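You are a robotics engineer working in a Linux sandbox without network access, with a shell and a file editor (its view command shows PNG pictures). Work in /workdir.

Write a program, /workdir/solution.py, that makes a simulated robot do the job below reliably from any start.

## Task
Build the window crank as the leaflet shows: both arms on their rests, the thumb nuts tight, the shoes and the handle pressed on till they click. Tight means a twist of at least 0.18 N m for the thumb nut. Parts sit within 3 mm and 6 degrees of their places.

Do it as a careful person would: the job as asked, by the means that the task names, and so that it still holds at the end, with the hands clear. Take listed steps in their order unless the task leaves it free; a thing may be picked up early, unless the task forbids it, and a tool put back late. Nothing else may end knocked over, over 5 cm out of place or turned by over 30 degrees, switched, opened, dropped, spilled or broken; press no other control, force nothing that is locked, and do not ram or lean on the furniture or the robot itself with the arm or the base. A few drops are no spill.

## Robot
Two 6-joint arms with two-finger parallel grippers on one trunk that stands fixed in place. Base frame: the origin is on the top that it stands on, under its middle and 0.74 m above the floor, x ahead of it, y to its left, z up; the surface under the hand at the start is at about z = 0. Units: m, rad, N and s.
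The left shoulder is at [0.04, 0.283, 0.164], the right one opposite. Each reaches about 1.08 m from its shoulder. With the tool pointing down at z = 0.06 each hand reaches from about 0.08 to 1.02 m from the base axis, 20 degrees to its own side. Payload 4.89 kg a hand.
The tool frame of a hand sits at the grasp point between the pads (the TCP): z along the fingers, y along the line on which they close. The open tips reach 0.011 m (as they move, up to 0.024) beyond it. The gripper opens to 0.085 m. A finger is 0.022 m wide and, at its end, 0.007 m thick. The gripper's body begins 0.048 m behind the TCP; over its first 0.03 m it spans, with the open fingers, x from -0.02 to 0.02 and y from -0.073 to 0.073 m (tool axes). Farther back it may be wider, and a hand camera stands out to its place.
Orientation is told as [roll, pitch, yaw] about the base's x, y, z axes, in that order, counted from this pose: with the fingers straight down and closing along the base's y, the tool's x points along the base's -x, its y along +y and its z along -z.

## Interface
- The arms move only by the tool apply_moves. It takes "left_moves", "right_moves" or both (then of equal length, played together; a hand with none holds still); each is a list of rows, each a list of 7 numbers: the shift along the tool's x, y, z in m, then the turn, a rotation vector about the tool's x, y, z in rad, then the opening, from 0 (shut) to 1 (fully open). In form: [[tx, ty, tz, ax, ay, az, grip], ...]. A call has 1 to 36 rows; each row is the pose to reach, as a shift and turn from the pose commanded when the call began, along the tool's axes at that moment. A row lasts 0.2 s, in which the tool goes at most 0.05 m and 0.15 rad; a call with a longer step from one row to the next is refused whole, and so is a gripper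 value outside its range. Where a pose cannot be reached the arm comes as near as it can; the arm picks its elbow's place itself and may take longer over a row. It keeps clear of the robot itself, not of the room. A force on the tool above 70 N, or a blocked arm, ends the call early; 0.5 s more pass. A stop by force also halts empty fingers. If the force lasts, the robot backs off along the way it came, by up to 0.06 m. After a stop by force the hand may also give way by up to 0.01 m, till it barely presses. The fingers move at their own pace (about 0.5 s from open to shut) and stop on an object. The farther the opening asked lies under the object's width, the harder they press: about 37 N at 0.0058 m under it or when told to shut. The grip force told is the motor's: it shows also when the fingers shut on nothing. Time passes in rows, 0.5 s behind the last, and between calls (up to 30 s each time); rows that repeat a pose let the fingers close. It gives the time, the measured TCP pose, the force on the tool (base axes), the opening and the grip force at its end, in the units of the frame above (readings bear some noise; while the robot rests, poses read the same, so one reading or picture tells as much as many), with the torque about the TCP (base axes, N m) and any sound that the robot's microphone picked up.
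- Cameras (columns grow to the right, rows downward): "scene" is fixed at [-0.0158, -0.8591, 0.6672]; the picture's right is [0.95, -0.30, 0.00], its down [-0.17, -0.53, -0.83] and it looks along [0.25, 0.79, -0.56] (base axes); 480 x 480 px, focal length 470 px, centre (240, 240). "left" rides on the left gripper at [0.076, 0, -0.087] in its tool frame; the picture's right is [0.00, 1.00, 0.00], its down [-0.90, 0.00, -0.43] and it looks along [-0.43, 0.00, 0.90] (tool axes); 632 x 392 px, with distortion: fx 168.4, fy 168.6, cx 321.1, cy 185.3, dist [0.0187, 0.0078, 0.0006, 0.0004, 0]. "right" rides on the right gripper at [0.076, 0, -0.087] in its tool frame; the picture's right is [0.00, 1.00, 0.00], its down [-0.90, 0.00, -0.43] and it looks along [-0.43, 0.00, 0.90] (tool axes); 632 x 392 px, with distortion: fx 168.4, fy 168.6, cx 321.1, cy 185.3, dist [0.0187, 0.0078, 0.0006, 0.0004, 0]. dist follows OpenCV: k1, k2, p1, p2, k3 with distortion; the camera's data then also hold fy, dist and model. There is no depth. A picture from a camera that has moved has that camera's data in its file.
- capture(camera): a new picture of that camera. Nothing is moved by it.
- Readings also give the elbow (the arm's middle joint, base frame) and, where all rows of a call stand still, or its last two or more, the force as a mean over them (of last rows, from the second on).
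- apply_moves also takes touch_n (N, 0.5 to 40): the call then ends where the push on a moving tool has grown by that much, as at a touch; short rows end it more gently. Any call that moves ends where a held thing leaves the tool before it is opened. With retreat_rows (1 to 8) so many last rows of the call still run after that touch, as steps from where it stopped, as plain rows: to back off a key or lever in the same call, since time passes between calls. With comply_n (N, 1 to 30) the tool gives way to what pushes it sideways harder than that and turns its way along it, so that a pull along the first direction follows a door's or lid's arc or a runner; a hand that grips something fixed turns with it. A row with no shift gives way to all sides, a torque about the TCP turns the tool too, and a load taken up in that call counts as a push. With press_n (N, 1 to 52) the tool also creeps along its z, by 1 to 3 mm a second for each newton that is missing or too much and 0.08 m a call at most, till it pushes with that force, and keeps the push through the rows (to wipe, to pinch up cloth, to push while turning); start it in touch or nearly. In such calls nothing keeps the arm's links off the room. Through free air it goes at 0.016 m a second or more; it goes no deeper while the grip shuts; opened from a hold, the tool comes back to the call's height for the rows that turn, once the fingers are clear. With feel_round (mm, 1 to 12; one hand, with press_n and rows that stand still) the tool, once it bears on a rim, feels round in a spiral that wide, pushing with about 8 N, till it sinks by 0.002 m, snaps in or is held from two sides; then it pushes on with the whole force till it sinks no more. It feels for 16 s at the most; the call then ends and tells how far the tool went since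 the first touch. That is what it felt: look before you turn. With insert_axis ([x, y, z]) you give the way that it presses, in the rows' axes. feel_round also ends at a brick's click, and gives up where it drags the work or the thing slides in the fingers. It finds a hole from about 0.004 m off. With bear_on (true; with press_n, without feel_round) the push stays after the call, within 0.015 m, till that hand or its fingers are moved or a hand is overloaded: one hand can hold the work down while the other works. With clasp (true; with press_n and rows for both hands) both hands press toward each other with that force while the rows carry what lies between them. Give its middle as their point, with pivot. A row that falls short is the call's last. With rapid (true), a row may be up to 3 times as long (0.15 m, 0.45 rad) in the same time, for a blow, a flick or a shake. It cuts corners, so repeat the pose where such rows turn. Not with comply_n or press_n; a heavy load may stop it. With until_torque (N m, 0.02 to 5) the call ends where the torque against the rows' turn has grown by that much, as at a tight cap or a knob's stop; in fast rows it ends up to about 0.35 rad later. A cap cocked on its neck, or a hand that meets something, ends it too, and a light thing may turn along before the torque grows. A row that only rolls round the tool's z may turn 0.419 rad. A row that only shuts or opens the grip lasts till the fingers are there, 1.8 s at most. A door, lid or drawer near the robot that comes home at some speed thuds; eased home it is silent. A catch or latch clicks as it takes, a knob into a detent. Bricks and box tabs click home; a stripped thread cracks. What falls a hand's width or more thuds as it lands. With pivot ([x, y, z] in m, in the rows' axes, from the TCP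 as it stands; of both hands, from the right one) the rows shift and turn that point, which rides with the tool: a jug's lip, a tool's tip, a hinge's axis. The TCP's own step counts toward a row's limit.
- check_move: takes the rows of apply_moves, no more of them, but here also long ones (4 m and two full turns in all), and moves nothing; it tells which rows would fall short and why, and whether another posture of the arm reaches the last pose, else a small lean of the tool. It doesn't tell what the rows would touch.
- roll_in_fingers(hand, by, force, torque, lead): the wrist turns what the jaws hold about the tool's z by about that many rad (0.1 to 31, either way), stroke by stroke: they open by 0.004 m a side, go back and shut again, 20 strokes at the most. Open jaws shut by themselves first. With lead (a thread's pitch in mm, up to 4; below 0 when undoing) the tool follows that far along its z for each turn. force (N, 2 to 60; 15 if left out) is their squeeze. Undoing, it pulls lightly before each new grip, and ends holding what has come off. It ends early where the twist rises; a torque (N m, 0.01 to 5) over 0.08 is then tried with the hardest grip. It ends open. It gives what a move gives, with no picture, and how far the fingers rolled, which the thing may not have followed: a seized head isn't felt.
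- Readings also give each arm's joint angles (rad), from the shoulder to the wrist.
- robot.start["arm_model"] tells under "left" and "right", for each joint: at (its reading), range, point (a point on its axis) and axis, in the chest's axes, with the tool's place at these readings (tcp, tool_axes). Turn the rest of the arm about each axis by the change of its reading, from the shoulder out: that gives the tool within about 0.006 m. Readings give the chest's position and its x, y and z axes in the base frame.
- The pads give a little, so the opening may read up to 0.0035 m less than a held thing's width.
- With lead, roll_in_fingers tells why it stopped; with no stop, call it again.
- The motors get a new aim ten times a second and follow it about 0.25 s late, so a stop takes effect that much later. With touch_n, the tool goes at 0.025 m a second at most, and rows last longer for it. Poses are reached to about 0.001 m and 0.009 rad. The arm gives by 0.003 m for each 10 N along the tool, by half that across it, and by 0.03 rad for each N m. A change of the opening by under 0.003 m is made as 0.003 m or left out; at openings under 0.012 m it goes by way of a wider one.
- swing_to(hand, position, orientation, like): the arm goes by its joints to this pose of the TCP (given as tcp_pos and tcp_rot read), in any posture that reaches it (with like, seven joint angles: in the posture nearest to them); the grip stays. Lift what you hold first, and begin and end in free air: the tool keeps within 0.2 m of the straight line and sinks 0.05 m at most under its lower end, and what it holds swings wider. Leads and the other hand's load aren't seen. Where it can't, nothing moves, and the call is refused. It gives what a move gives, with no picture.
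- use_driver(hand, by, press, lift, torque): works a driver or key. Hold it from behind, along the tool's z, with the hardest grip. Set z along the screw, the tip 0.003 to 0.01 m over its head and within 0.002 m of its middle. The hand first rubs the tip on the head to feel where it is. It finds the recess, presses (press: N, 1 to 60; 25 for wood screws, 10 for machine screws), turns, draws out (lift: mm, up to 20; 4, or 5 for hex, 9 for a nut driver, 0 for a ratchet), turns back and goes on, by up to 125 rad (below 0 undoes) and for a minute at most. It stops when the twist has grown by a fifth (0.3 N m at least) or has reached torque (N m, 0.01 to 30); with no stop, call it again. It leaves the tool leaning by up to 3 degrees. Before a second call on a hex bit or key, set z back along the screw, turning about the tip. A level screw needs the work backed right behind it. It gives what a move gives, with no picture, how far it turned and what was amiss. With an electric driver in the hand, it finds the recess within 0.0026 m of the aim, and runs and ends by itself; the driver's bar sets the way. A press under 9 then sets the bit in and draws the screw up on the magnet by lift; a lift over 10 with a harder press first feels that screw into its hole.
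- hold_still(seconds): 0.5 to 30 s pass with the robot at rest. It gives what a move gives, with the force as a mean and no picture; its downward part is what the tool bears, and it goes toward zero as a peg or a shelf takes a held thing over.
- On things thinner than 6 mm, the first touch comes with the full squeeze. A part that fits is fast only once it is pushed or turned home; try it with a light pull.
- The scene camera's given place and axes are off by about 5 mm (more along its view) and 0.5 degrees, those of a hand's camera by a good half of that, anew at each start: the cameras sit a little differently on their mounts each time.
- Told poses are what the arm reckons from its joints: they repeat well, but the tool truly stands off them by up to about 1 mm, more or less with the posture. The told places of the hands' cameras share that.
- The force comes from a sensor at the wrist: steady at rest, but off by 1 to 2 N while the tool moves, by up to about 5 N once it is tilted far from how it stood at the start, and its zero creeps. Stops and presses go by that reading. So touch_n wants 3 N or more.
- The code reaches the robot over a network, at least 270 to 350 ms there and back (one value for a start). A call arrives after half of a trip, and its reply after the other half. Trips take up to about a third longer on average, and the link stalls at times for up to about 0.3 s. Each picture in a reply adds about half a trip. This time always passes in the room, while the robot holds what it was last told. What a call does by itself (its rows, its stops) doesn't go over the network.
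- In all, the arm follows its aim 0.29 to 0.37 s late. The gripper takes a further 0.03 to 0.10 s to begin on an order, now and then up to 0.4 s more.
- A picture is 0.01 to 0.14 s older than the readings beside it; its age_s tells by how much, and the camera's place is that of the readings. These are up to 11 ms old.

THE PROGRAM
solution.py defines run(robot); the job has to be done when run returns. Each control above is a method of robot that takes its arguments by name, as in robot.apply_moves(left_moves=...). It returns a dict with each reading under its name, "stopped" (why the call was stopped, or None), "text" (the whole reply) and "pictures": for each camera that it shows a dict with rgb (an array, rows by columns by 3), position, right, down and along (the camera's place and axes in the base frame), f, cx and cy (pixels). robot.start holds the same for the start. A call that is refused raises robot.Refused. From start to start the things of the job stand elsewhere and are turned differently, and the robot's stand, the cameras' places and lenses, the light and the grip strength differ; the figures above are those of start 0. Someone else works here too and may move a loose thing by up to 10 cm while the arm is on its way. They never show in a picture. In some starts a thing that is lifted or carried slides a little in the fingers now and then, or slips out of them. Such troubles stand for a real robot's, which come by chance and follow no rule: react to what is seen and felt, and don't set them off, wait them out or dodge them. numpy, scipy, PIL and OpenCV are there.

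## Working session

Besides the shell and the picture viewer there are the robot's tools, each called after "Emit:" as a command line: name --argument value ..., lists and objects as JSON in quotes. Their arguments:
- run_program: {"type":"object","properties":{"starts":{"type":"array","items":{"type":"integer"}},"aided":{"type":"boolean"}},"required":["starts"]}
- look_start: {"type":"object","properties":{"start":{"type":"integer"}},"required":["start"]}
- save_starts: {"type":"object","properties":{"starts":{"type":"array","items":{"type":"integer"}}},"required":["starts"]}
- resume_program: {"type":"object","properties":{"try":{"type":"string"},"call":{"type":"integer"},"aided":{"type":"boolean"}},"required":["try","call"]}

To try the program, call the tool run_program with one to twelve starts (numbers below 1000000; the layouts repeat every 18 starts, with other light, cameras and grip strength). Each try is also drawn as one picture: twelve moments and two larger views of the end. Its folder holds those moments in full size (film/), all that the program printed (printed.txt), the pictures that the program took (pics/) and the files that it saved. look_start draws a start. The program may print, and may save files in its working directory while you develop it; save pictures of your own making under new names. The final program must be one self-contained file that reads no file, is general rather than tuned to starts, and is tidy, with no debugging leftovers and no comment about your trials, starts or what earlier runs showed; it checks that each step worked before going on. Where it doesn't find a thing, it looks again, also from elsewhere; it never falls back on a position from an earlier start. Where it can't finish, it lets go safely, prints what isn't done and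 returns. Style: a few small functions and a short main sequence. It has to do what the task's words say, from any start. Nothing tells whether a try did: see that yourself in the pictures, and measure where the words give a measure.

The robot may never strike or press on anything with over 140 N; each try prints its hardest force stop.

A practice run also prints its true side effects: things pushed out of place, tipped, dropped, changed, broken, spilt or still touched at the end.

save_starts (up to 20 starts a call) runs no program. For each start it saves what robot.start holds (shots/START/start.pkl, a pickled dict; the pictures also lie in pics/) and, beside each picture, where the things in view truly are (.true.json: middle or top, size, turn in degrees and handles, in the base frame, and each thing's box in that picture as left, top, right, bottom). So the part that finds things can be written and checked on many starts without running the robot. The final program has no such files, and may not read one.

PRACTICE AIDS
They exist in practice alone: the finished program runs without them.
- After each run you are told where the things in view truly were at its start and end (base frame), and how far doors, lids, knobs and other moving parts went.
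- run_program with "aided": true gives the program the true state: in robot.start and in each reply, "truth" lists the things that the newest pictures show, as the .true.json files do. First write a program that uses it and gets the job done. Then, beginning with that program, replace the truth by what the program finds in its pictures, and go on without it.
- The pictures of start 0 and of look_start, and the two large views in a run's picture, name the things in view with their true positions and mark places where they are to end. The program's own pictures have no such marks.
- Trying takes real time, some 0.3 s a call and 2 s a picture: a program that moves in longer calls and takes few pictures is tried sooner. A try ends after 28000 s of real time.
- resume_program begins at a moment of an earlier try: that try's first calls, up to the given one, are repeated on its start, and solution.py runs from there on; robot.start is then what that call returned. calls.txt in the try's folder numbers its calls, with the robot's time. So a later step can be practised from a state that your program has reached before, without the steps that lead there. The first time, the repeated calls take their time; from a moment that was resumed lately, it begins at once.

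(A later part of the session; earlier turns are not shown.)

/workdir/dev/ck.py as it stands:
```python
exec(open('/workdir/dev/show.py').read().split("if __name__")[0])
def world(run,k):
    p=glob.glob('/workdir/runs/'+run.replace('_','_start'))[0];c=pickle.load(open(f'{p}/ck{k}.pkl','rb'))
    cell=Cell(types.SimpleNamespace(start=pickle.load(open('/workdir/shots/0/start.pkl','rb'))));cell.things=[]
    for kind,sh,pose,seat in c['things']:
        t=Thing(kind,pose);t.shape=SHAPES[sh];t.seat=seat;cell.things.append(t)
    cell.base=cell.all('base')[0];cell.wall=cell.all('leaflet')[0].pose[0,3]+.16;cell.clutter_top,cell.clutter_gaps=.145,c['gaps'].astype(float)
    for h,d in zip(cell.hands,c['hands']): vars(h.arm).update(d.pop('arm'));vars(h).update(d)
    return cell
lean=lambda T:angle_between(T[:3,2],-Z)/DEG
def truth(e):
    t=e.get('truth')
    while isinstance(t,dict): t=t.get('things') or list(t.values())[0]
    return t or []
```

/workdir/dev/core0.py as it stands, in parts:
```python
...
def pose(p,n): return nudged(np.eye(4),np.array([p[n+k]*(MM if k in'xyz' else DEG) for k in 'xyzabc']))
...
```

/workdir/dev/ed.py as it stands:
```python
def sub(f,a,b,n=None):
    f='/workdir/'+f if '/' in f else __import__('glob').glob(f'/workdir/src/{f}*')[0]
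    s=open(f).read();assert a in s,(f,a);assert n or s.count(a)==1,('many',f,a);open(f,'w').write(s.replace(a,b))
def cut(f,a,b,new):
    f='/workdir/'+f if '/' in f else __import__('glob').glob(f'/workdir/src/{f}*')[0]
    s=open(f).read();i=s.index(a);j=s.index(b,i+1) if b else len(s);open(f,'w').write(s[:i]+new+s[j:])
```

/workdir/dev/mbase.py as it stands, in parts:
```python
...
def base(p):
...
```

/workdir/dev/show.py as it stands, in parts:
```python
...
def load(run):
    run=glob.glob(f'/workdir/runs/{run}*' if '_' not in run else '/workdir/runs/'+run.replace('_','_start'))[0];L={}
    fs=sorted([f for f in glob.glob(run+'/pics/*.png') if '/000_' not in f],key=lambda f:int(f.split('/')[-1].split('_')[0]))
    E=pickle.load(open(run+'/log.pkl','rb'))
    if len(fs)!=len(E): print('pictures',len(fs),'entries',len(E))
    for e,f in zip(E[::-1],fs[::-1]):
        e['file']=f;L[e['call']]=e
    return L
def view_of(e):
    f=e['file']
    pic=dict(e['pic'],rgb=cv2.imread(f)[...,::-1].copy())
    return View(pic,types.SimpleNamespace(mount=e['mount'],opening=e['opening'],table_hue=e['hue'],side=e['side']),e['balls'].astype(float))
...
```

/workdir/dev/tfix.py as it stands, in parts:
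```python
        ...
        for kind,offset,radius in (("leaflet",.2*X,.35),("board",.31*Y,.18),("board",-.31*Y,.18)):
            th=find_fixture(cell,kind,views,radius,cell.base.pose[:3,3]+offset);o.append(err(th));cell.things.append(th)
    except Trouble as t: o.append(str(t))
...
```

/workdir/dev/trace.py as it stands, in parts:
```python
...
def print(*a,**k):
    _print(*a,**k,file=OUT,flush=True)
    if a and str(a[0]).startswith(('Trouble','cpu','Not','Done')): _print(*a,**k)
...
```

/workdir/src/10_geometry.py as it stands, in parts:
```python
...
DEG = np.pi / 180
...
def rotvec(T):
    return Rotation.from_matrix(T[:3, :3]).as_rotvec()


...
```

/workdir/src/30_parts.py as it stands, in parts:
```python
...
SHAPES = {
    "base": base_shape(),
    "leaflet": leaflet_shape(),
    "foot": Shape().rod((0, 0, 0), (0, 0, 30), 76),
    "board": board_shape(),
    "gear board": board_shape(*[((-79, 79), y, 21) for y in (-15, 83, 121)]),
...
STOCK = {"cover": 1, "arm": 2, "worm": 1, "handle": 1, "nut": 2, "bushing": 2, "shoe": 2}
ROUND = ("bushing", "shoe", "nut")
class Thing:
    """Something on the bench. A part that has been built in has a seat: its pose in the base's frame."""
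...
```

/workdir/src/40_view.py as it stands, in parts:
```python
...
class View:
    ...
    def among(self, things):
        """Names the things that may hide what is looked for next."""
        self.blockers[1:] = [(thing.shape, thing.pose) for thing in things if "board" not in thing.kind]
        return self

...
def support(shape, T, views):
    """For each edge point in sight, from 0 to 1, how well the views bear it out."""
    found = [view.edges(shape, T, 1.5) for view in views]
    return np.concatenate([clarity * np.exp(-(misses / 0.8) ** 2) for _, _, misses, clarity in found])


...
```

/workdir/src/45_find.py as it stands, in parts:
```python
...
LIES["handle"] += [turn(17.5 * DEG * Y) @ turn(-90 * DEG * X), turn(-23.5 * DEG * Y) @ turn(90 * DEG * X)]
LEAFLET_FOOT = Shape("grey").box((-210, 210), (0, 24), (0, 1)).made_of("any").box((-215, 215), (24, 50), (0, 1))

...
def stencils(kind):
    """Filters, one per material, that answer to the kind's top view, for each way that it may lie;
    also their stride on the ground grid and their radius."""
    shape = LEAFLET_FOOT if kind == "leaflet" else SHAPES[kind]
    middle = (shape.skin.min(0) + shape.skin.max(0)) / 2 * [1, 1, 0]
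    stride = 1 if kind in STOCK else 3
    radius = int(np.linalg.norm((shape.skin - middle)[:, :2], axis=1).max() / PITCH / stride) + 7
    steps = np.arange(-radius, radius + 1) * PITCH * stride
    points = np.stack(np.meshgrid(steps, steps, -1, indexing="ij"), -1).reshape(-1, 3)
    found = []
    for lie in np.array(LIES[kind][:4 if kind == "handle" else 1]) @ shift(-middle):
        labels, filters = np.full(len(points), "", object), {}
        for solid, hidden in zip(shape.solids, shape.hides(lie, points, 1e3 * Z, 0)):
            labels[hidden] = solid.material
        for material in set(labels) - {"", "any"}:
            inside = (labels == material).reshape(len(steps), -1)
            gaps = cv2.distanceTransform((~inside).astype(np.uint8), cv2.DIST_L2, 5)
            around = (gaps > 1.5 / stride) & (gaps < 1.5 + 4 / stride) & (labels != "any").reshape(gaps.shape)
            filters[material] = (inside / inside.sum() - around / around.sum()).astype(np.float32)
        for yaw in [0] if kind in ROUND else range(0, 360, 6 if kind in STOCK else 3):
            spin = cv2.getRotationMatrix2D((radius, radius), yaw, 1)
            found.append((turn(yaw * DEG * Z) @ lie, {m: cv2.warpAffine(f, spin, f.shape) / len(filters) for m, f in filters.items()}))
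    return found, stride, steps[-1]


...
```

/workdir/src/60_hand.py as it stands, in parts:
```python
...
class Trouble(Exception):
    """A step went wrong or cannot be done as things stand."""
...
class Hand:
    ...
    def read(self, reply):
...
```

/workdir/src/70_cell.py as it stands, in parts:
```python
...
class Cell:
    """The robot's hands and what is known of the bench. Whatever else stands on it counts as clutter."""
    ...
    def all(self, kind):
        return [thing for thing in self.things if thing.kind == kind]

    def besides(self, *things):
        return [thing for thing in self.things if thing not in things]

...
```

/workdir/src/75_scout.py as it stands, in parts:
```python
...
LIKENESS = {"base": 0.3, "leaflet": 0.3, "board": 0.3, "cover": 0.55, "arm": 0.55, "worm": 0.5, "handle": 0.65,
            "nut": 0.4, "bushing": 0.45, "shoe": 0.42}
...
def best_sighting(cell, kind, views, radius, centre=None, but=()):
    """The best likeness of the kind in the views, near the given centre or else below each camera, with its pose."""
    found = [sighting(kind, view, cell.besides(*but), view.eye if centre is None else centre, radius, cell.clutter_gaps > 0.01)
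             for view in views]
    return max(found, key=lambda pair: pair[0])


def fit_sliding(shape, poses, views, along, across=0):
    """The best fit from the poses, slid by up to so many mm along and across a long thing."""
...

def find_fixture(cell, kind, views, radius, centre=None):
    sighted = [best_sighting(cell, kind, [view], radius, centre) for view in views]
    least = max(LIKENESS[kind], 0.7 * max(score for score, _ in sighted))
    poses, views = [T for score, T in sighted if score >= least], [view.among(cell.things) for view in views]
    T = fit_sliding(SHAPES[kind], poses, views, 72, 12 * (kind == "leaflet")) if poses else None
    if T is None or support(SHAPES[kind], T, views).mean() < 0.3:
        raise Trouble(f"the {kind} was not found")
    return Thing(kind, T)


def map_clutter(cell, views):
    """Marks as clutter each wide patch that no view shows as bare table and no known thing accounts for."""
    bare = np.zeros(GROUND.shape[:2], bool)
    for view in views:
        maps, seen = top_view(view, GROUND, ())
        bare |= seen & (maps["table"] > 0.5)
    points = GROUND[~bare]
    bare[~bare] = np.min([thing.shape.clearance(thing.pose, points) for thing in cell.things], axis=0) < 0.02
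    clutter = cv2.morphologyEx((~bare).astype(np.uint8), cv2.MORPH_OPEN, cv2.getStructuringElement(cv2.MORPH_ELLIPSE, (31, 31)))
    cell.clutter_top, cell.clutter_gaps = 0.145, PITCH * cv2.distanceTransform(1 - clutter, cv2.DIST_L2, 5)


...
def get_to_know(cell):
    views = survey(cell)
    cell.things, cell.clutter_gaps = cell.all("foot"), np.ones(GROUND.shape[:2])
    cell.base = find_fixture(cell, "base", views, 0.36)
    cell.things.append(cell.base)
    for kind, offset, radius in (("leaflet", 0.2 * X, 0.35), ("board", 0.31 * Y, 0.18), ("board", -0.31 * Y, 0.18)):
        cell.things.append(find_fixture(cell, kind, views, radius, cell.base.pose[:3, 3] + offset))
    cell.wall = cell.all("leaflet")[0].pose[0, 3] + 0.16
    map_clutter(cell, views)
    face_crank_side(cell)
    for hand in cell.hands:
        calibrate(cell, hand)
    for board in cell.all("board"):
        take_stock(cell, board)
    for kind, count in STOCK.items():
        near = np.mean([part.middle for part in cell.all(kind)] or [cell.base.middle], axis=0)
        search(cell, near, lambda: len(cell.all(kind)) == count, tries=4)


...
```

View /tmp/a.png

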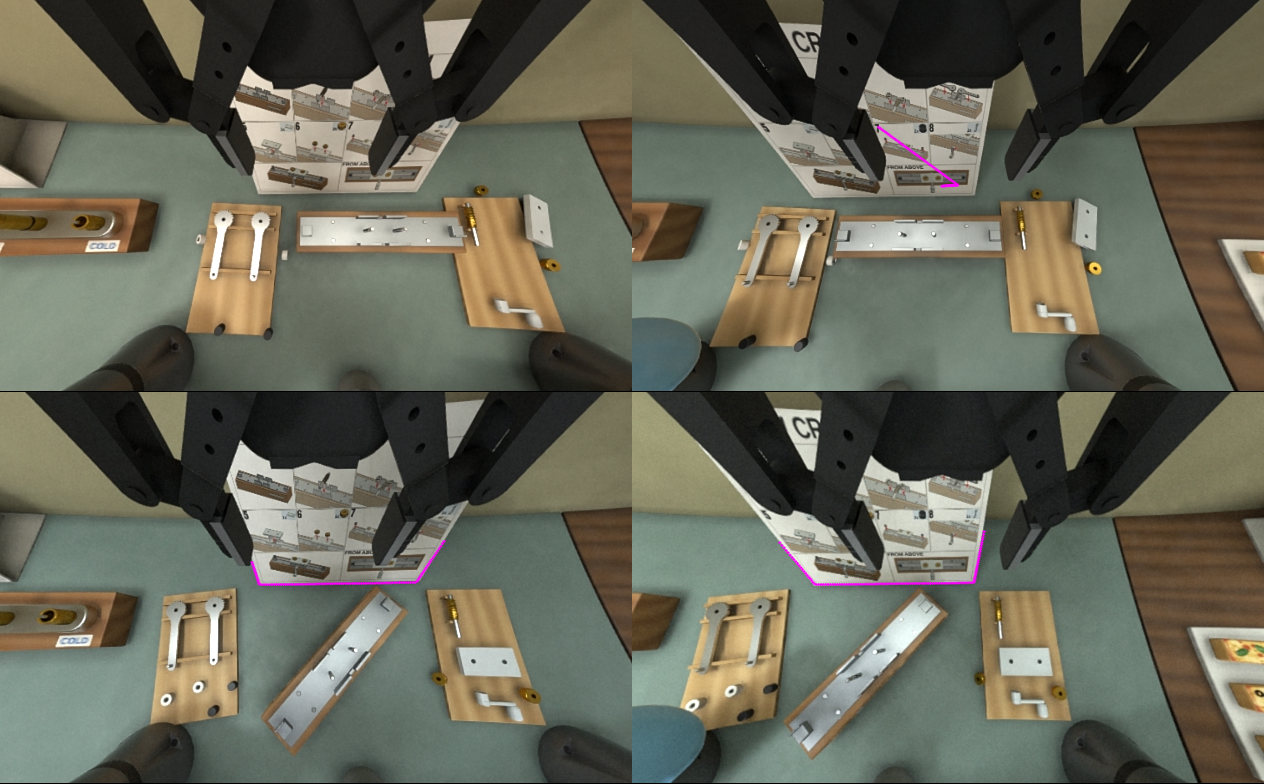

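```bash
cd /workdir && python3 - <<'E'
import json,glob
for s in range(18):
    o={}
    for f in glob.glob(f'shots/{s}/pics/*.true.json'):
        d=json.load(open(f))
        while isinstance(d,dict): d=d.get('things') or list(d.values())[0]
        for t in d:
            if 'leaflet' in t['name'] or 'base' in t['name']: o[t['name'][:5]]=(t['centre'][:2],t['yaw'])
    print(s,o)
E
cat > /tmp/w.py <<'E'
exec(open('/workdir/dev/ck.py').read())
for run in ('032_90','032_99','032_102'):
    L=load(run);cell=Cell(types.SimpleNamespace(start=pickle.load(open('/workdir/shots/0/start.pkl','rb'))))
    E=sorted(L.values(),key=lambda e:e['call'])[:6];views=[view_of(e) for e in E]
    cell.base=find_fixture(cell,'base',views,.36);cell.things.append(cell.base)
    for v in views:
        s,T=best_sighting(cell,'leaflet',[v],.35,cell.base.pose[:3,3]+.2*X)
        vs=[v.among(cell.things) for v in views];F=fit_sliding(SHAPES['leaflet'],[T],vs,72,12);su=support(SHAPES['leaflet'],F,vs)
        print(run,f"{s:.2f}",T[:2,3]*1e3,round(rotvec(T)[2]/DEG),'>',F[:2,3]*1e3,round(rotvec(F)[2]/DEG),len(su),f"{su.mean():.2f} {(su-.35).sum():.0f}")
E
./py /tmp/w.py
```

```text
0 {'crank': ([0.333, -0.049], -90.0), 'leafl': ([0.535, 0.03], -89.0)}
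1 {'crank': ([0.321, 0.015], -91.0), 'leafl': ([0.59, 0.02], -90.0)}
2 {'crank': ([0.36, -0.048], -89.0), 'leafl': ([0.59, -0.03], -90.0)}
3 {'crank': ([0.315, 0.111], -122.0), 'leafl': ([0.593, 0.119], -89.0)}
4 {'crank': ([0.316, 0.018], -107.0), 'leafl': ([0.594, 0.012], -91.0)}
5 {'crank': ([0.331, 0.011], 77.0), 'leafl': ([0.59, 0.02], -90.0)}
6 {'crank': ([0.347, 0.022], -91.0), 'leafl': ([0.595, 0.038], -90.0)}
7 {'crank': ([0.351, -0.076], -85.0), 'leafl': ([0.588, -0.062], -90.0)}
8 {'crank': ([0.329, 0.023], -90.0), 'leafl': ([0.59, 0.02], -90.0)}
9 {'crank': ([0.259, 0.044], 137.0), 'leafl': ([0.544, 1.03], -90.0)}
10 {'crank': ([0.371, -0.082], -91.0), 'leafl': ([0.594, -0.088], -91.0)}
11 {'crank': ([0.386, -0.065], -87.0), 'leafl': ([0.59, -0.08], -90.0)}
12 {'crank': ([0.417, 0.03], -89.0), 'leafl': ([0.593, 0.019], -89.0)}
13 {'crank': ([0.296, -0.339], -93.0), 'leafl': ([0.541, -0.338], -89.0)}
14 {'crank': ([0.396, 0.03], -81.0), 'leafl': ([0.59, 0.017], -89.0)}
15 {'crank': ([0.322, -0.071], -75.0), 'leafl': ([0.54, -0.08], -90.0)}
16 {'crank': ([0.364, -0.02], -93.0), 'leafl': ([0.594, -0.015], -90.0)}
17 {'crank': ([0.336, 0.015], -115.0), 'leafl': ([0.581, -0.05], -89.0)}
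032_90 0.72 [439.  34.] -90 > [432.6  30.3] -89 581 0.43 49
032_90 0.76 [439.  28.] -90 > [432.7  27.4] -89 581 0.44 53
032_90 0.66 [439.  34.] -90 > [432.6  30.3] -89 581 0.43 49
032_90 0.69 [427.  28.] -90 > [432.7  27.4] -89 581 0.44 53
032_90 0.71 [427.  28.] -90 > [432.7  27.4] -89 581 0.44 53
032_90 0.57 [561.4 -23.7] 51 > [595.1  26.7] 52 216 0.60 54
032_99 0.66 [445.  32.] -90 > [447.3  27.3] -89 575 0.39 25
032_99 0.67 [445.  26.] -90 > [447.3  27.3] -89 575 0.39 25
032_99 0.56 [445.  32.] -90 > [447.3  27.3] -89 575 0.39 25
032_99 0.68 [439.   24.7] -87 > [446.8  27.6] -89 573 0.40 27
032_99 0.70 [439.  26.] -90 > [446.7  27.8] -89 572 0.40 27
032_99 0.54 [579.4 -25.7] 51 > [612.8  22. ] 51 215 0.54 40
032_102 0.43 [497.  32.] -90 > [496.9  14. ] -89 369 0.44 33
032_102 0.51 [545. -94.] -90 > [542.3 -48.9] -90 457 0.26 -41
032_102 0.46 [491.  20.] -90 > [496.1  13. ] -89 324 0.41 20
032_102 0.46 [593. -22.] -90 > [601.2  57. ] -92 276 0.34 -3
032_102 0.48 [497.  62.] -90 > [496.9  13.4] -89 344 0.45 33
032_102 0.47 [503.  14.] -90 > [496.3  13.3] -89 334 0.41 21
```

```bash
cd /workdir && python3 - <<'E'
exec(open('dev/ed.py').read())
cut('75','def find_fixture','def map_clutter','''def find_fixture(cell, kind, views, radius, centre=None):
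    """Adds the base, a board or the leaflet. Little of the leaflet shows, so all sightings of it are tried."""
    sighted = sorted((best_sighting(cell, kind, [view], radius, centre) for view in views), key=lambda pair: -pair[0])
    rivals, across, sureness = (len(views), 12, 0.32) if kind == "leaflet" else (1, 0, 0.15)
    poses, views = [T for score, T in sighted[:rivals] if score > LIKENESS[kind]], [view.among(cell.things) for view in views]
    T = fit_sliding(SHAPES[kind], poses, views, 72, across) if poses else None
    if T is None or support(SHAPES[kind], T, views).mean() < sureness:
        raise Trouble(f"the {kind} was not found")
    cell.things.append(Thing(kind, T))
    return cell.things[-1]


''')
sub('75','''    cell.things.append(cell.base)
''','')
sub('75','''        cell.things.append(find_fixture(cell, kind, views, radius, cell.base.pose[:3, 3] + offset))''','''        find_fixture(cell, kind, views, radius, cell.base.pose[:3, 3] + offset)''')
sub('45','''        for yaw in [0] if kind in ROUND else range(0, 360, 6 if kind in STOCK else 3):
''','''        for yaw in YAWS.get(kind, [0] if kind in ROUND else range(0, 360, 6)):
''')
sub('45','''LEAFLET_FOOT =''','''YAWS = {"base": range(0, 180, 3), "board": range(0, 180, 3), "leaflet": range(-111, -68, 3)}  # the leaflet faces the robot
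LEAFLET_FOOT =''')
sub('dev/tfix.py',';cell.things.append(cell.base)','')
sub('dev/tfix.py',';cell.things.append(th)','')
E
(./py dev/tfix.py runs/032* runs/028* > /tmp/o1 &  ./py dev/tfix.py runs/029* runs/027* runs/026* runs/025* >/tmp/o2; wait); cat /tmp/o1 /tmp/o2 | grep -v "pictures\|no log"
```

```text
032_102 6 5/0.33 3/0.44 4/0.43 4/0.55 13s
032_90 6 6/0.31 5/0.48 8/0.47 8/0.46 13s
032_91 6 5/0.20 2/0.44 4/0.45 1/0.35 12s
032_92 6 2/0.44 4/0.63 2/0.60 2/0.58 12s
032_93 6 3/0.37 1/0.43 3/0.75 2/0.46 12s
032_94 6 2/0.40 0/0.62 3/0.46 6/0.46 12s
032_95 6 3/0.46 3/0.69 4/0.63 3/0.70 13s
032_96 6 1/0.51 1/0.77 0/0.53 1/0.66 13s
032_98 6 4/0.31 0/0.58 2/0.55 3/0.36 13s
032_99 6 3/0.38 2/0.40 2/0.62 1/0.61 13s
029_79 6 7/0.34 4/0.60 5/0.67 2/0.65 13s
029_82 6 2/0.46 6/0.80 3/0.70 3/0.65 13s
029_83 6 3/0.41 4/0.72 4/0.66 1/0.57 13s
029_84 6 6/0.30 12/0.50 4/0.59 8/0.31 12s
029_85 6 1/0.50 2/0.72 1/0.65 2/0.78 11s
029_86 6 5/0.41 5/0.56 7/0.61 8/0.41 13s
029_87 6 5/0.28 8/0.39 7/0.60 3/0.54 13s
029_88 6 2/0.33 1/0.53 4/0.49 2/0.63 13s
029_89 6 2/0.42 5/0.61 2/0.53 2/0.56 13s
025_60 6 6/0.38 8/0.61 7/0.48 4/0.56 13s
025_61 6 5/0.30 3/0.38 5/0.45 4/0.54 13s
025_62 6 5/0.29 4/0.62 4/0.44 1/0.32 13s
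025_63 6 2/0.32 3/0.72 1/0.49 6/0.56 13s
025_64 6 19/0.34 5/0.46 2/0.53 4/0.69 13s
025_65 6 4/0.36 6/0.58 2/0.64 4/0.56 13s
025_66 6 1/0.40 10/0.65 2/0.46 1/0.59 13s
025_67 6 3/0.29 6/0.46 3/0.51 4/0.39 11s
025_68 6 1/0.38 4/0.68 3/0.38 1/0.60 13s
025_69 6 4/0.45 4/0.55 4/0.58 5/0.61 13s
025_70 6 6/0.50 4/0.65 3/0.54 3/0.60 13s
025_71 6 3/0.23 4/0.48 3/0.67 6/0.30 13s
```

```bash
cd /workdir && python3 - <<'E'
exec(open('dev/ed.py').read())
sub('75','''    cell.wall = cell.all("leaflet")[0].pose[0, 3] + 0.16
''','''    leaflet = cell.all("leaflet")[0]
    cell.wall = leaflet.pose[0, 3] + 0.16
''')
sub('75','''    for board in cell.all("board"):
        take_stock''','''    leaflet.pose = fit_sliding(leaflet.shape, [leaflet.pose], [view.among(cell.besides(leaflet)) for view in views], 8, 12)
    for board in cell.all("board"):
        take_stock''')
E
echo "INJECT=(0.25,12)" > /tmp/inj.py; ./mk "" 99 /tmp/inj.py
```

```text
STOP=99
INJECT=(0.25,12)
```

Emit:
run_program --starts '[108,109,110,111,112,113,114,115,116]' --aided true

```text
start 108: the program ran to its end; ended at 1704 s after 712 calls; force stops 0; side effects: none; picture: runs/036_start108/film.png
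truly, at the start (base frame, m): crank operator base middle [0.333, -0.049, 0.056], turned -90.0 degrees; bushing middle [0.281, 0.162, 0.011], turned 177.0 degrees; gear arm middle [0.308, 0.315, 0.028], turned 177.0 degrees; bushing middle [0.318, 0.367, 0.011], turned -97.0 degrees; gear arm middle [0.303, 0.225, 0.028], turned 177.0 degrees; worm shaft middle [0.355, -0.285, 0.025], turned -90.0 degrees; gear cover middle [0.365, -0.437, 0.015], turned 161.0 degrees; thumb nut middle [0.265, -0.441, 0.009], turned 176.0 degrees; thumb nut middle [0.442, -0.339, 0.009], turned -85.0 degrees; crank handle middle [0.169, -0.335, 0.019], turned -21.0 degrees; leaflet middle [0.535, 0.03, 0.133], turned -89.0 degrees; gear parts board middle [0.262, 0.272, 0.011], turned -93.0 degrees; worm parts board middle [0.28, -0.335, 0.013], turned -90.0 degrees
truly, at the end (base frame, m): crank operator base middle [0.332, -0.049, 0.056], turned -90.0 degrees; gear arm middle [0.333, -0.137, 0.085], turned -90.0 degrees; gear arm middle [0.333, 0.039, 0.085], turned 90.0 degrees; worm shaft middle [0.318, -0.049, 0.08], turned -68.0 degrees; gear cover middle [0.333, -0.049, 0.092], turned 90.0 degrees; slide shoe middle [0.333, -0.205, 0.089], turned -60.0 degrees; thumb nut middle [0.332, -0.081, 0.109], turned -115.0 degrees; slide shoe middle [0.334, 0.107, 0.089], turned 86.0 degrees; thumb nut middle [0.332, -0.018, 0.109], turned -62.0 degrees; crank handle middle [0.258, -0.049, 0.053], turned -90.0 degrees; leaflet middle [0.535, 0.03, 0.133], turned -89.0 degrees; worm parts board middle [0.28, -0.335, 0.013], turned -90.0 degrees; gear parts board middle [0.262, 0.272, 0.011], turned -93.0 degrees
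Trouble: the bushing slipped out of the fingers
Trouble: the bushing slipped out of the fingers
Trouble: the cover slipped out of the fingers
judge arm1 arm1 wor1 cov1 sho1 nut0 sho2 nut0 han1
cpu 162 calls 712

start 109: the program ran to its end; ended at 1856 s after 738 calls; force stops 0; side effects: none; picture: runs/036_start109/film.png
truly, at the start (base frame, m): crank operator base middle [0.321, 0.015, 0.056], turned -91.0 degrees; bushing middle [0.229, 0.221, 0.006], turned 160.0 degrees; gear arm middle [0.356, 0.378, 0.028], turned 176.0 degrees; bushing middle [0.36, 0.43, 0.011], turned 128.0 degrees; gear arm middle [0.35, 0.288, 0.028], turned 176.0 degrees; worm shaft middle [0.405, -0.235, 0.025], turned -90.0 degrees; gear cover middle [0.305, -0.285, 0.018], turned -90.0 degrees; slide shoe middle [0.236, 0.425, 0.016], turned -146.0 degrees; thumb nut middle [0.473, -0.334, 0.018], turned 75.0 degrees; slide shoe middle [0.468, 0.326, 0.007], turned -141.0 degrees; thumb nut middle [0.176, -0.353, 0.01], turned -3.0 degrees; crank handle middle [0.219, -0.285, 0.019], turned -20.0 degrees; leaflet middle [0.59, 0.02, 0.133], turned -90.0 degrees; gear parts board middle [0.31, 0.336, 0.011], turned -94.0 degrees; worm parts board middle [0.33, -0.285, 0.013], turned -90.0 degrees
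truly, at the end (base frame, m): crank operator base middle [0.321, 0.014, 0.056], turned -91.0 degrees; gear arm middle [0.32, -0.075, 0.085], turned -91.0 degrees; gear arm middle [0.324, 0.102, 0.085], turned 89.0 degrees; worm shaft middle [0.307, 0.014, 0.08], turned -88.0 degrees; gear cover middle [0.321, 0.014, 0.092], turned -92.0 degrees; slide shoe middle [0.319, -0.143, 0.089], turned 4.0 degrees; thumb nut middle [0.322, 0.045, 0.109], turned 107.0 degrees; slide shoe middle [0.325, 0.17, 0.089], turned -159.0 degrees; thumb nut middle [0.32, -0.018, 0.109], turned 165.0 degrees; crank handle middle [0.247, 0.016, 0.053], turned -91.0 degrees; leaflet middle [0.59, 0.02, 0.133], turned -90.0 degrees; worm parts board middle [0.331, -0.285, 0.013], turned -90.0 degrees; gear parts board middle [0.308, 0.339, 0.011], turned -94.0 degrees
Trouble: the bushing slipped out of the fingers
Trouble: the right hand was stopped on its way: the held thing left the tool
Trouble: the handle is not on its seat
Trouble: no loose handle was found
judge arm1 arm2 wor1 cov0 sho1 nut1 sho1 nut1 han1
cpu 169 calls 738

start 110: the program ran to its end; ended at 1661 s after 669 calls; force stops 0; side effects: none; picture: runs/036_start110/film.png
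truly, at the start (base frame, m): crank operator base middle [0.36, -0.048, 0.056], turned -89.0 degrees; bushing middle [0.265, 0.358, 0.015], turned 108.0 degrees; gear arm middle [0.373, 0.32, 0.028], turned 180.0 degrees; bushing middle [0.189, 0.38, 0.006], turned 99.0 degrees; gear arm middle [0.373, 0.23, 0.028], turned 180.0 degrees; worm shaft middle [0.405, -0.285, 0.025], turned -90.0 degrees; gear cover middle [0.343, -0.44, 0.014], turned 11.0 degrees; slide shoe middle [0.23, 0.306, 0.016], turned -2.0 degrees; thumb nut middle [0.462, -0.232, 0.009], turned -142.0 degrees; slide shoe middle [0.215, 0.193, 0.016], turned 22.0 degrees; thumb nut middle [0.4, -0.345, 0.018], turned 29.0 degrees; crank handle middle [0.219, -0.336, 0.019], turned -21.0 degrees; leaflet middle [0.59, -0.03, 0.133], turned -90.0 degrees; worm parts board middle [0.33, -0.335, 0.013], turned -90.0 degrees; gear parts board middle [0.33, 0.275, 0.011], turned -90.0 degrees
truly, at the end (base frame, m): crank operator base middle [0.359, -0.049, 0.056], turned -88.0 degrees; gear arm middle [0.362, -0.137, 0.085], turned -88.0 degrees; gear arm middle [0.357, 0.04, 0.085], turned 91.0 degrees; worm shaft middle [0.345, -0.049, 0.08], turned -138.0 degrees; gear cover middle [0.36, -0.049, 0.092], turned 92.0 degrees; slide shoe middle [0.364, -0.206, 0.089], turned -90.0 degrees; thumb nut middle [0.358, -0.017, 0.109], turned 124.0 degrees; slide shoe middle [0.356, 0.108, 0.089], turned -21.0 degrees; thumb nut middle [0.36, -0.08, 0.109], turned 44.0 degrees; crank handle middle [0.285, -0.051, 0.053], turned -88.0 degrees; leaflet middle [0.59, -0.03, 0.133], turned -90.0 degrees; worm parts board middle [0.33, -0.335, 0.013], turned -90.0 degrees; gear parts board middle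 [0.33, 0.275, 0.011], turned -90.0 degrees
Trouble: the cover slipped out of the fingers
Trouble: the nut slipped out of the fingers
Trouble: the handle slipped out of the fingers
judge arm0 arm1 wor1 cov1 sho1 nut1 sho3 nut0 han1
cpu 141 calls 669

start 111: the program ran to its end; ended at 1819 s after 711 calls; force stops 0; side effects: none; picture: runs/036_start111/film.png
truly, at the start (base frame, m): crank operator base middle [0.315, 0.111, 0.056], turned -122.0 degrees; bushing middle [0.324, 0.529, 0.006], turned 74.0 degrees; gear arm middle [0.366, 0.461, 0.028], turned 179.0 degrees; bushing middle [0.259, 0.418, 0.015], turned -108.0 degrees; gear arm middle [0.365, 0.371, 0.028], turned 179.0 degrees; worm shaft middle [0.405, -0.135, 0.025], turned -90.0 degrees; gear cover middle [0.305, -0.185, 0.018], turned -90.0 degrees; slide shoe middle [0.203, 0.528, 0.007], turned -123.0 degrees; thumb nut middle [0.272, -0.269, 0.018], turned 2.0 degrees; slide shoe middle [0.159, 0.332, 0.009], turned 88.0 degrees; thumb nut middle [0.424, -0.273, 0.018], turned -157.0 degrees; crank handle middle [0.219, -0.186, 0.019], turned -21.0 degrees; leaflet middle [0.593, 0.119, 0.133], turned -89.0 degrees; faucet body middle [0.4, 0.79, 0.071], turned -90.0 degrees; worm parts board middle [0.33, -0.185, 0.013], turned -90.0 degrees
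truly, at the end (base frame, m): crank operator base middle [0.318, 0.107, 0.056], turned -122.0 degrees; gear arm middle [0.271, 0.033, 0.085], turned -122.0 degrees; gear arm middle [0.365, 0.181, 0.085], turned 57.0 degrees; worm shaft middle [0.306, 0.115, 0.08], turned 1.0 degrees; gear cover middle [0.318, 0.107, 0.092], turned -122.0 degrees; slide shoe middle [0.234, -0.025, 0.089], turned -37.0 degrees; thumb nut middle [0.301, 0.08, 0.109], turned 38.0 degrees; slide shoe middle [0.401, 0.239, 0.089], turned -179.0 degrees; thumb nut middle [0.334, 0.133, 0.109], turned -154.0 degrees; crank handle middle [0.255, 0.147, 0.053], turned -122.0 degrees; leaflet middle [0.593, 0.119, 0.133], turned -89.0 degrees; gear parts board middle [0.322, 0.417, 0.011], turned -91.0 degrees; worm parts board middle [0.33, -0.186, 0.013], turned -90.0 degrees
Trouble: the nut slipped out of the fingers
Trouble: the nut slipped out of the fingers
judge arm1 arm1 wor1 cov0 sho1 nut0 sho1 nut1 han1
cpu 163 calls 711

start 112: the program ran to its end; ended at 1686 s after 704 calls; force stops 0; side effects: none; picture: runs/036_start112/film.png
truly, at the start (base frame, m): crank operator base middle [0.316, 0.018, 0.056], turned -107.0 degrees; bushing middle [0.407, 0.43, 0.006], turned 13.0 degrees; gear arm middle [0.373, 0.37, 0.028], turned 180.0 degrees; bushing middle [0.489, 0.353, 0.006], turned 92.0 degrees; gear arm middle [0.373, 0.28, 0.028], turned 180.0 degrees; worm shaft middle [0.405, -0.235, 0.025], turned -90.0 degrees; gear cover middle [0.305, -0.285, 0.018], turned -90.0 degrees; slide shoe middle [0.492, 0.293, 0.007], turned -118.0 degrees; thumb nut middle [0.398, -0.274, 0.018], turned 146.0 degrees; slide shoe middle [0.221, 0.357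, 0.016], turned 63.0 degrees; leaflet middle [0.594, 0.012, 0.133], turned -91.0 degrees; faucet body middle [0.4, 0.69, 0.071], turned -90.0 degrees; gear parts board middle [0.33, 0.325, 0.011], turned -90.0 degrees
truly, at the end (base frame, m): crank operator base middle [0.318, 0.016, 0.056], turned -107.0 degrees; gear arm middle [0.291, -0.069, 0.085], turned -107.0 degrees; gear arm middle [0.344, 0.1, 0.085], turned 72.0 degrees; worm shaft middle [0.304, 0.021, 0.08], turned 68.0 degrees; gear cover middle [0.317, 0.016, 0.092], turned -107.0 degrees; slide shoe middle [0.365, 0.165, 0.089], turned -137.0 degrees; thumb nut middle [0.327, 0.046, 0.109], turned -179.0 degrees; slide shoe middle [0.271, -0.134, 0.089], turned 46.0 degrees; thumb nut middle [0.308, -0.014, 0.109], turned -10.0 degrees; crank handle middle [0.246, 0.038, 0.053], turned -107.0 degrees; leaflet middle [0.594, 0.012, 0.133], turned -91.0 degrees; gear parts board middle [0.33, 0.325, 0.011], turned -90.0 degrees; worm parts board middle [0.33, -0.285, 0.013], turned -90.0 degrees
Trouble: the bushing is no longer where it was
Trouble: the bushing slipped out of the fingers
Trouble: the arm slipped out of the fingers
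Trouble: the arm slipped out of the fingers
Trouble: the nut slipped out of the fingers
judge arm1 arm1 wor1 cov1 sho1 nut0 sho1 nut1 han0
cpu 139 calls 704

start 113: the program ran to its end; ended at 1626 s after 634 calls; force stops 0; side effects: none; picture: runs/036_start113/film.png
truly, at the start (base frame, m): crank operator base middle [0.331, 0.011, 0.056], turned 77.0 degrees; bushing middle [0.365, 0.228, 0.011], turned 123.0 degrees; gear arm middle [0.373, 0.37, 0.028], turned -180.0 degrees; gear arm middle [0.373, 0.28, 0.028], turned -180.0 degrees; worm shaft middle [0.405, -0.235, 0.025], turned -90.0 degrees; gear cover middle [0.325, -0.342, 0.018], turned -110.0 degrees; thumb nut middle [0.484, -0.365, 0.012], turned -178.0 degrees; thumb nut middle [0.409, -0.281, 0.018], turned -147.0 degrees; crank handle middle [0.219, -0.286, 0.019], turned -21.0 degrees; leaflet middle [0.59, 0.02, 0.133], turned -90.0 degrees; faucet body middle [0.4, 0.69, 0.071], turned -90.0 degrees; gear parts board middle [0.33, 0.325, 0.011], turned -90.0 degrees
truly, at the end (base frame, m): crank operator base middle [0.33, 0.01, 0.056], turned 77.0 degrees; gear arm middle [0.35, 0.096, 0.085], turned 77.0 degrees; gear arm middle [0.309, -0.076, 0.085], turned -104.0 degrees; worm shaft middle [0.344, 0.007, 0.08], turned 120.0 degrees; gear cover middle [0.33, 0.011, 0.092], turned -104.0 degrees; slide shoe middle [0.292, -0.142, 0.089], turned -179.0 degrees; thumb nut middle [0.337, 0.041, 0.109], turned 44.0 degrees; slide shoe middle [0.366, 0.163, 0.089], turned 55.0 degrees; thumb nut middle [0.322, -0.02, 0.109], turned -93.0 degrees; crank handle middle [0.402, -0.007, 0.053], turned 77.0 degrees; leaflet middle [0.59, 0.02, 0.133],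 turned -90.0 degrees; worm parts board middle [0.33, -0.285, 0.013], turned -90.0 degrees; gear parts board middle [0.33, 0.325, 0.011], turned -90.0 degrees
Trouble: the bushing slipped out of the fingers
Trouble: the nut slipped out of the fingers
Trouble: the shoe slipped out of the fingers
judge arm0 arm1 wor1 cov1 sho3 nut0 sho1 nut1 han1
cpu 137 calls 634

start 114: the program ran to its end; ended at 2178 s after 860 calls; force stops 0; side effects: none; picture: runs/036_start114/film.png
truly, at the start (base frame, m): crank operator base middle [0.347, 0.022, 0.056], turned -91.0 degrees; bushing middle [0.308, 0.43, 0.006], turned -48.0 degrees; gear arm middle [0.373, 0.37, 0.028], turned 180.0 degrees; bushing middle [0.17, 0.243, 0.006], turned -179.0 degrees; gear arm middle [0.373, 0.28, 0.028], turned 180.0 degrees; worm shaft middle [0.405, -0.235, 0.025], turned -90.0 degrees; gear cover middle [0.298, -0.229, 0.018], turned 89.0 degrees; slide shoe middle [0.368, 0.222, 0.009], turned 175.0 degrees; thumb nut middle [0.425, -0.295, 0.018], turned -119.0 degrees; slide shoe middle [0.197, 0.414, 0.016], turned -118.0 degrees; thumb nut middle [0.29, -0.384, 0.01], turned -176.0 degrees; leaflet middle [0.595, 0.038, 0.133], turned -90.0 degrees; faucet body middle [0.4, 0.69, 0.071], turned -90.0 degrees; gear parts board middle [0.33, 0.325, 0.011], turned -90.0 degrees
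truly, at the end (base frame, m): crank operator base middle [0.348, 0.021, 0.056], turned -91.0 degrees; gear arm middle [0.347, -0.067, 0.085], turned -90.0 degrees; gear arm middle [0.349, 0.11, 0.085], turned 89.0 degrees; worm shaft middle [0.334, 0.021, 0.08], turned -138.0 degrees; gear cover middle [0.349, 0.021, 0.092], turned 89.0 degrees; slide shoe middle [0.347, -0.136, 0.089], turned -70.0 degrees; thumb nut middle [0.348, -0.011, 0.109], turned -62.0 degrees; slide shoe middle [0.351, 0.178, 0.089], turned -179.0 degrees; thumb nut middle [0.348, 0.052, 0.109], turned -140.0 degrees; crank handle middle [0.274, 0.021, 0.053], turned -91.0 degrees; leaflet middle [0.595, 0.038, 0.133], turned -90.0 degrees; gear parts board middle [0.33, 0.325, 0.011], turned -90.0 degrees; worm parts board middle [0.33, -0.285, 0.013], turned -90.0 degrees
Trouble: the bushing slipped out of the fingers
Trouble: the nut slipped out of the fingers
Trouble: the nut slipped out of the fingers
Trouble: the shoe slipped out of the fingers
Trouble: the handle slipped out of the fingers
judge arm1 arm1 wor1 cov1 sho2 nut1 sho0 nut1 han2
cpu 181 calls 860

start 115: the program ran to its end; ended at 1695 s after 693 calls; force stops 0; side effects: none; picture: runs/036_start115/film.png
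truly, at the start (base frame, m): crank operator base middle [0.351, -0.076, 0.056], turned -85.0 degrees; bushing middle [0.267, 0.157, 0.015], turned -8.0 degrees; gear arm middle [0.373, 0.27, 0.028], turned 180.0 degrees; bushing middle [0.182, 0.329, 0.006], turned -93.0 degrees; gear arm middle [0.373, 0.18, 0.028], turned 180.0 degrees; worm shaft middle [0.405, -0.335, 0.025], turned -90.0 degrees; gear cover middle [0.305, -0.385, 0.018], turned -90.0 degrees; slide shoe middle [0.222, 0.23, 0.016], turned 46.0 degrees; thumb nut middle [0.491, -0.347, 0.009], turned -131.0 degrees; slide shoe middle [0.16, 0.195, 0.007], turned 146.0 degrees; thumb nut middle [0.206, -0.274, 0.013], turned 9.0 degrees; crank handle middle [0.219, -0.386, 0.019], turned -20.0 degrees; leaflet middle [0.588, -0.062, 0.133], turned -90.0 degrees; worm parts board middle [0.33, -0.385, 0.013], turned -90.0 degrees; gear parts board middle [0.33, 0.225, 0.011], turned -90.0 degrees; faucet body middle [0.4, 0.59, 0.071], turned -90.0 degrees
truly, at the end (base frame, m): crank operator base middle [0.35, -0.077, 0.056], turned -85.0 degrees; gear arm middle [0.358, -0.164, 0.085], turned -84.0 degrees; gear arm middle [0.343, 0.011, 0.085], turned 94.0 degrees; worm shaft middle [0.336, -0.078, 0.08], turned -85.0 degrees; gear cover middle [0.35, -0.078, 0.092], turned -85.0 degrees; slide shoe middle [0.339, 0.079, 0.089], turned 5.0 degrees; thumb nut middle [0.353, -0.108, 0.109], turned -107.0 degrees; slide shoe middle [0.364, -0.232, 0.089], turned 177.0 degrees; thumb nut middle [0.347, -0.045, 0.109], turned -19.0 degrees; crank handle middle [0.276, -0.086, 0.054], turned -85.0 degrees; leaflet middle [0.588, -0.062, 0.133], turned -90.0 degrees; gear parts board middle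 [0.33, 0.225, 0.011], turned -90.0 degrees; worm parts board middle [0.33, -0.385, 0.013], turned -90.0 degrees
Trouble: the bushing slipped out of the fingers
Trouble: the shoe does not go on
Trouble: the shoe slipped out of the fingers
judge arm1 arm1 wor1 cov1 sho3 nut0 sho1 nut1 han2
cpu 152 calls 693

start 116: the program ran to its end; ended at 1762 s after 806 calls; force stops 0; side effects: none; picture: runs/036_start116/film.png
truly, at the start (base frame, m): crank operator base middle [0.329, 0.023, 0.056], turned -90.0 degrees; bushing middle [0.169, 0.406, 0.011], turned -86.0 degrees; gear arm middle [0.373, 0.37, 0.028], turned 180.0 degrees; bushing middle [0.187, 0.327, 0.015], turned 133.0 degrees; gear arm middle [0.373, 0.28, 0.028], turned 180.0 degrees; worm shaft middle [0.403, -0.267, 0.025], turned -97.0 degrees; gear cover middle [0.322, -0.384, 0.018], turned -1.0 degrees; slide shoe middle [0.274, 0.425, 0.007], turned 43.0 degrees; thumb nut middle [0.409, -0.32, 0.018], turned -20.0 degrees; slide shoe middle [0.164, 0.272, 0.009], turned 76.0 degrees; thumb nut middle [0.397, -0.188, 0.009], turned -173.0 degrees; crank handle middle [0.212, -0.293, 0.019], turned -28.0 degrees; faucet body middle [0.4, 0.69, 0.071], turned -90.0 degrees; leaflet middle [0.59, 0.02, 0.133], turned -90.0 degrees; worm parts board middle [0.323, -0.307, 0.013], turned -97.0 degrees
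truly, at the end (base frame, m): crank operator base middle [0.329, 0.023, 0.056], turned -90.0 degrees; bushing middle [0.329, -0.008, 0.072], turned -16.0 degrees; gear arm middle [0.33, 0.111, 0.085], turned 89.0 degrees; bushing middle [0.33, 0.055, 0.072], turned 74.0 degrees; gear arm middle [0.364, 0.206, 0.073], turned 130.0 degrees; worm shaft middle [0.314, 0.024, 0.08], turned -91.0 degrees; gear cover middle [0.322, -0.385, 0.018], turned -1.0 degrees; slide shoe middle [0.274, 0.425, 0.007], turned 43.0 degrees; thumb nut middle [0.409, -0.32, 0.018], turned -20.0 degrees; slide shoe middle [0.164, 0.272, 0.009], turned 76.0 degrees; thumb nut middle [0.397, -0.188, 0.009], turned -173.0 degrees; crank handle middle [0.212, -0.293, 0.019], turned -30.0 degrees; gear parts board middle [0.33, 0.325, 0.011], turned -90.0 degrees; faucet body middle [0.4, 0.69, 0.071], turned -90.0 degrees
Trouble: the arm slipped out of the fingers
Trouble: no loose arm was found
Trouble: no loose arm was found
Trouble: no loose arm was found
Trouble: no loose arm was found
Trouble: no loose arm was found
Trouble: no loose arm was found
Trouble: no loose arm was found
FAILED 5 Trouble('it failed 7 times') 
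cpu 226 calls 806
```

```bash
cd /workdir && for r in runs/036* runs/032*; do echo -n "${r#*start}: "; sed -n '/== step 15/,$p' $r/trace.txt | grep -E "^ +-?[0-9.]+:" | sed -E 's/#[0-9]+ apply . \{\} p\[[^]]*\] f\[[^]]*\] o[0-9.]+ heard: //; s/:[0-9]+\.[0-9]//g; s/ +/ /g' | tr '\n' ' ' ; echo; done; ./tr 036_109 15 40; ./tr 036_115 11 30 | grep -B12 -A3 "does not go"
```

```text
108:  0.1:4 0.5:10 snap  1.7:13 
109:  0.1:4 0.4:9 1.2:13 snap  2.9:17 
110:  0.1:3 0.3:6 1.1:12 snap  2.9:17 
111:  1.0:-0 1.3:2 1.6:9 2.4:15 snap  6.9:17 
112:  0.2:5 0.5:10 0.9:16 snap  4.5:19 
113:  0.8:0 1.0:3 1.6:9 2.9:12 #623 apply l {} p[399.7 17. 99.9] f[15.1 -1.2 2.6] o7.2 head pan, tilt: [0.082, 1.096] | heard: snap  4.9:15 
114:  0.1:4 0.6:10 1.0:14 snap  4.7:20 
115:  0.1:4 0.5:10 1.1:15 snap  3.0:18 
116: 
102: 
90: 
91:  0.1:5 0.3:8 1.3:14 snap  2.9:19 
92:  0.1:3 0.5:9 1.3:14 snap  2.6:18 
93:  0.2:6 0.5:10 #535 apply l {} p[243.6 125.8 96.6] f[-12.6 4.5 3.3] o7.3 head pan, tilt: [0.239, 1.094] | heard: snap  1.2:13 
94:  0.3:9 2.3:10 3.7:10 4.4:13 snap  6.3:13 
95:  0.1:6 1.0:11 2.3:12 snap  3.7:13 
96:  0.0:3 0.6:9 1.6:13 snap  3.8:14 
98: 
99:  0.9:3 1.1:6 1.5:11 3.2:15 #644 apply l {} p[285.6 108.5 101.6] f[11.2 13.9 4.3] o7.0 head pan, tilt: [0.093, 1.141] | heard: snap  5.2:18 
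== step 15 at call 581
handle
 #591 inspect handle True [ 243.5 -259.2 18.2] tilt0 5s ERR[ 0.2 0.5 -0.8] t90/0
 plan handle 0s left cost-0.0 lean0/0 goal[270.6 16.6 80.1] tilt0
 #595 refit handle d[-0.5 0.3 -0.1] r[ 0. 0 1.3] s0.70 ERR[ 0.2 0.3 -0.9] t90/0
 #599 refit handle held d[ 0.3 -0.6 0 ] r[-0.1 0.1 -0.3] s0.46 ERR[ 0.5 -0.2 1. ] t90/0
 #600 picked o6.7
 #603 refit base d[-1.5 -1.4 0.2] r[ 0. 0 -0.3] s0.42 ERR[ 0.1 -0.3 0.2] t0/0
 #603 HOLD handle x25 d[ 0.6 0.4 -2.7] r[-0.3 -3.1 -0.7] ev18>26 ERR[ 0.8 0.5 -2.7] t90/3 1s
 #603 refit worm held d[-1.6 2.2 -0.1] r[ 0. 0 -1.] s0.43 ERR[-2. 1.1 0. ] t90/0
 #609 apply l {t5} p[238.5 -6.6 94.6] f[0.1 1.2 0.5] o6.7 r9 touch
 #610 apply l {p8, f4} p[249.9 -7.8 95.1] f[-1.2 1.3 0.5] o7.2 went: [0.011, -0.001, 0.0003] | r2 SANK
 entered 1.6
 0.1:4:7.2 0.4:9:7.2 1.2:13:7.2 #614 apply l {} p[252.8 -8.1 96.8] f[-17. -1.1 5.4] o7.2 heard: snap
 2.9:17:7.2
 #618 refit base d[-0.5 0.1 -0.1] r[0 0. -0.2] s0.52 ERR[-0.4 -0.1 -0.1] t0/0
 sits handle [ 3.9 -1.2 -1.6] [-0.4 3.3 1.1] 0.48
 #628 refit base d[ 1.1 -0.6 0 ] r[0. 0. 0.5] s0.57 ERR[ 0.7 -0.7 0 ] t0/0
 sits handle [ 2.6 -2.1 -0.6] [0.3 3.4 1.3] 0.47
 #631 refit base d[-0.4 0.3 -0.1] r[0 0 0.1] s0.46 ERR[ 0.3 -0.3 -0.1] t0/0
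 sits handle [ 2.9 -1.6 -0.1] [0.6 3.6 1.3] 0.49
Trouble: the handle is not on its seat
 #639 refit base d[0.5 0. 0.2] r[0 0 0.] s0.65 ERR[ 0.8 -0.2 0. ] t0/0
 sits handle [ 3. -1.9 0.4] [0 3. 1.1] 0.48
 #642 refit base d[-0.7 0.1 0.1] r[0. 0. 0.] s0.46 ERR[ 0.1 -0.1 -0.1] t0/0
 sits handle [ 3.2 -1.3 0.2] [0 3.4 1. ] 0.53
 #645 refit base d[ 0.7 -0.4 0.1] r[0 0 0.1] s0.55 ERR[ 0.8 -0.5 -0.1] t0/0
 sits handle [ 2.8 -2. -0.1] [0.3 3.2 0.5] 0.58
 #651 inspect handle False [272.1 17.3 79.8] tilt90 2s ERR[2.1 2.3 0.3] t90/90
Trouble: no loose handle was found
 #728 refit base d[0.9 0.2 0.4] r[ 0. 0 0.] s0.64 ERR[ 0.6 0. -0.1] t0/0
 sits handle [ 2.9 -2.1 -0.8] [-0.2 3.3 1.1] 0.52
 #731 refit base d[-0.8 -0.3 0.2] r[0 0 0.1] s0.42 ERR[-0.2 -0.3 -0.3] t0/0
 sits handle [ 2.8 -1.1 -0.1] [-0.2 3.9 1.5] 0.49
== step 16 at call 731
cpu 169 calls 738
```

```bash
cd /workdir && ./tr 036_115 11 200 | grep -B14 -A6 "does not go" | grep -v "refit base"; grep -h "inspect shoe True" runs/03[26]*/trace.txt | grep -oE "t[0-9]+/[0-9]+$" | sed -E 's/t(8[0-9]|9[0-9])\/(8[0-9]|9[0-9])/lying/' | sort | uniq -c; ./tr 036_116 5 22
```

```text
 pin [-156.2 1.7 91.1]
== step 13 at call 481
shoe on
 #492 inspect shoe True [160.6 194.7 8.3] tilt0 4s ERR[ 0.6 -0.3 1.1] t180/0
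 plan shoe 0s right cost0.5 lean0/0 goal[ 364.4 -232.6 89.1] tilt0
 #496 refit shoe d[-0.2 -0.1 0.1] r[ 0. 0 -0.] s0.53 ERR[ 0.4 -0.3 1.2] t180/0
 #500 refit shoe held d[-0.4 -0.3 0 ] r[ 0. 0 0.] s0.25 ERR[-1.1 0.1 -1.2] t180/0
 #501 picked o18.0
 #504 HOLD shoe x-0 d[-0.5 0.3 0.1] r[ 0. -1.2 0. ] ev-8>-2 ERR[-1.1 0. -0.8] t180/1 0s
 #504 refit arm held d[0.2 0. 0.1] r[ 0. 0 -0.] s0.40 ERR[-0.9 -0.1 0.5] t0/0
 #510 apply r {t5} p[ 364.6 -232.7 121.6] f[-0.4 0.4 -0.2] o18.0 r7 touch
 #511 apply r {p8, f4} p[ 365.9 -232.6 121.7] f[0. 1.1 6.6] o18.0 went: [0.0011, 0.0001, -0.0001]
 entered 10.5
Trouble: the shoe does not go on
 #513 HOLD shoe x-1 d[-0.1 -0.2 0.2] r[-0.1 -1.2 0 ] ev1>-1 ERR[-0.6 0.2 -0.7] t179/1 0s
 #528 inspect shoe True [ 249.3 -196.8 7. ] tilt180 2s
 plan shoe 1s left cost13.4 lean30/60 goal[220. -46.6 11.5] tilt90
 #534 refit shoe d[-0.7 0.2 -0.7] r[ 0. 0 -0.] s0.57
 #538 refit shoe held d[-0.3 1.1 0. ] r[0 0.3 0.4] s0.40 ERR[0.3 0.8 0.2] t180/180
 #539 picked o16.7
      8 lying
     46 t0/0
      1 t0/180
      2 t180/0
      6 t180/180
== step 5 at call 259
arm
Trouble: no loose arm was found
 #388 objection r 46/48 [ 452.5 -426.3 190.8] berth38 own 249/287 other 441/677 mast 243 pan-0.00
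 #391 objection r 46/48 [ 452.5 -426.3 190.8] berth38 own 249/287 other 354/715 mast 243 pan0.55
Trouble: no loose arm was found
Trouble: no loose arm was found
Trouble: no loose arm was found
Trouble: no loose arm was found
Trouble: no loose arm was found
Trouble: no loose arm was found
Traceback (most recent call last):
 File "solution.py", line 1946, in run
 print(name);attempt(cell,step)
 ~~~~~~~^^^^^^^^^^^
 File "solution.py", line 1811, in attempt
 raise Trouble(f"it failed {tries} times")
<run_path>.Trouble: it failed 7 times

cpu 226 calls 806
```

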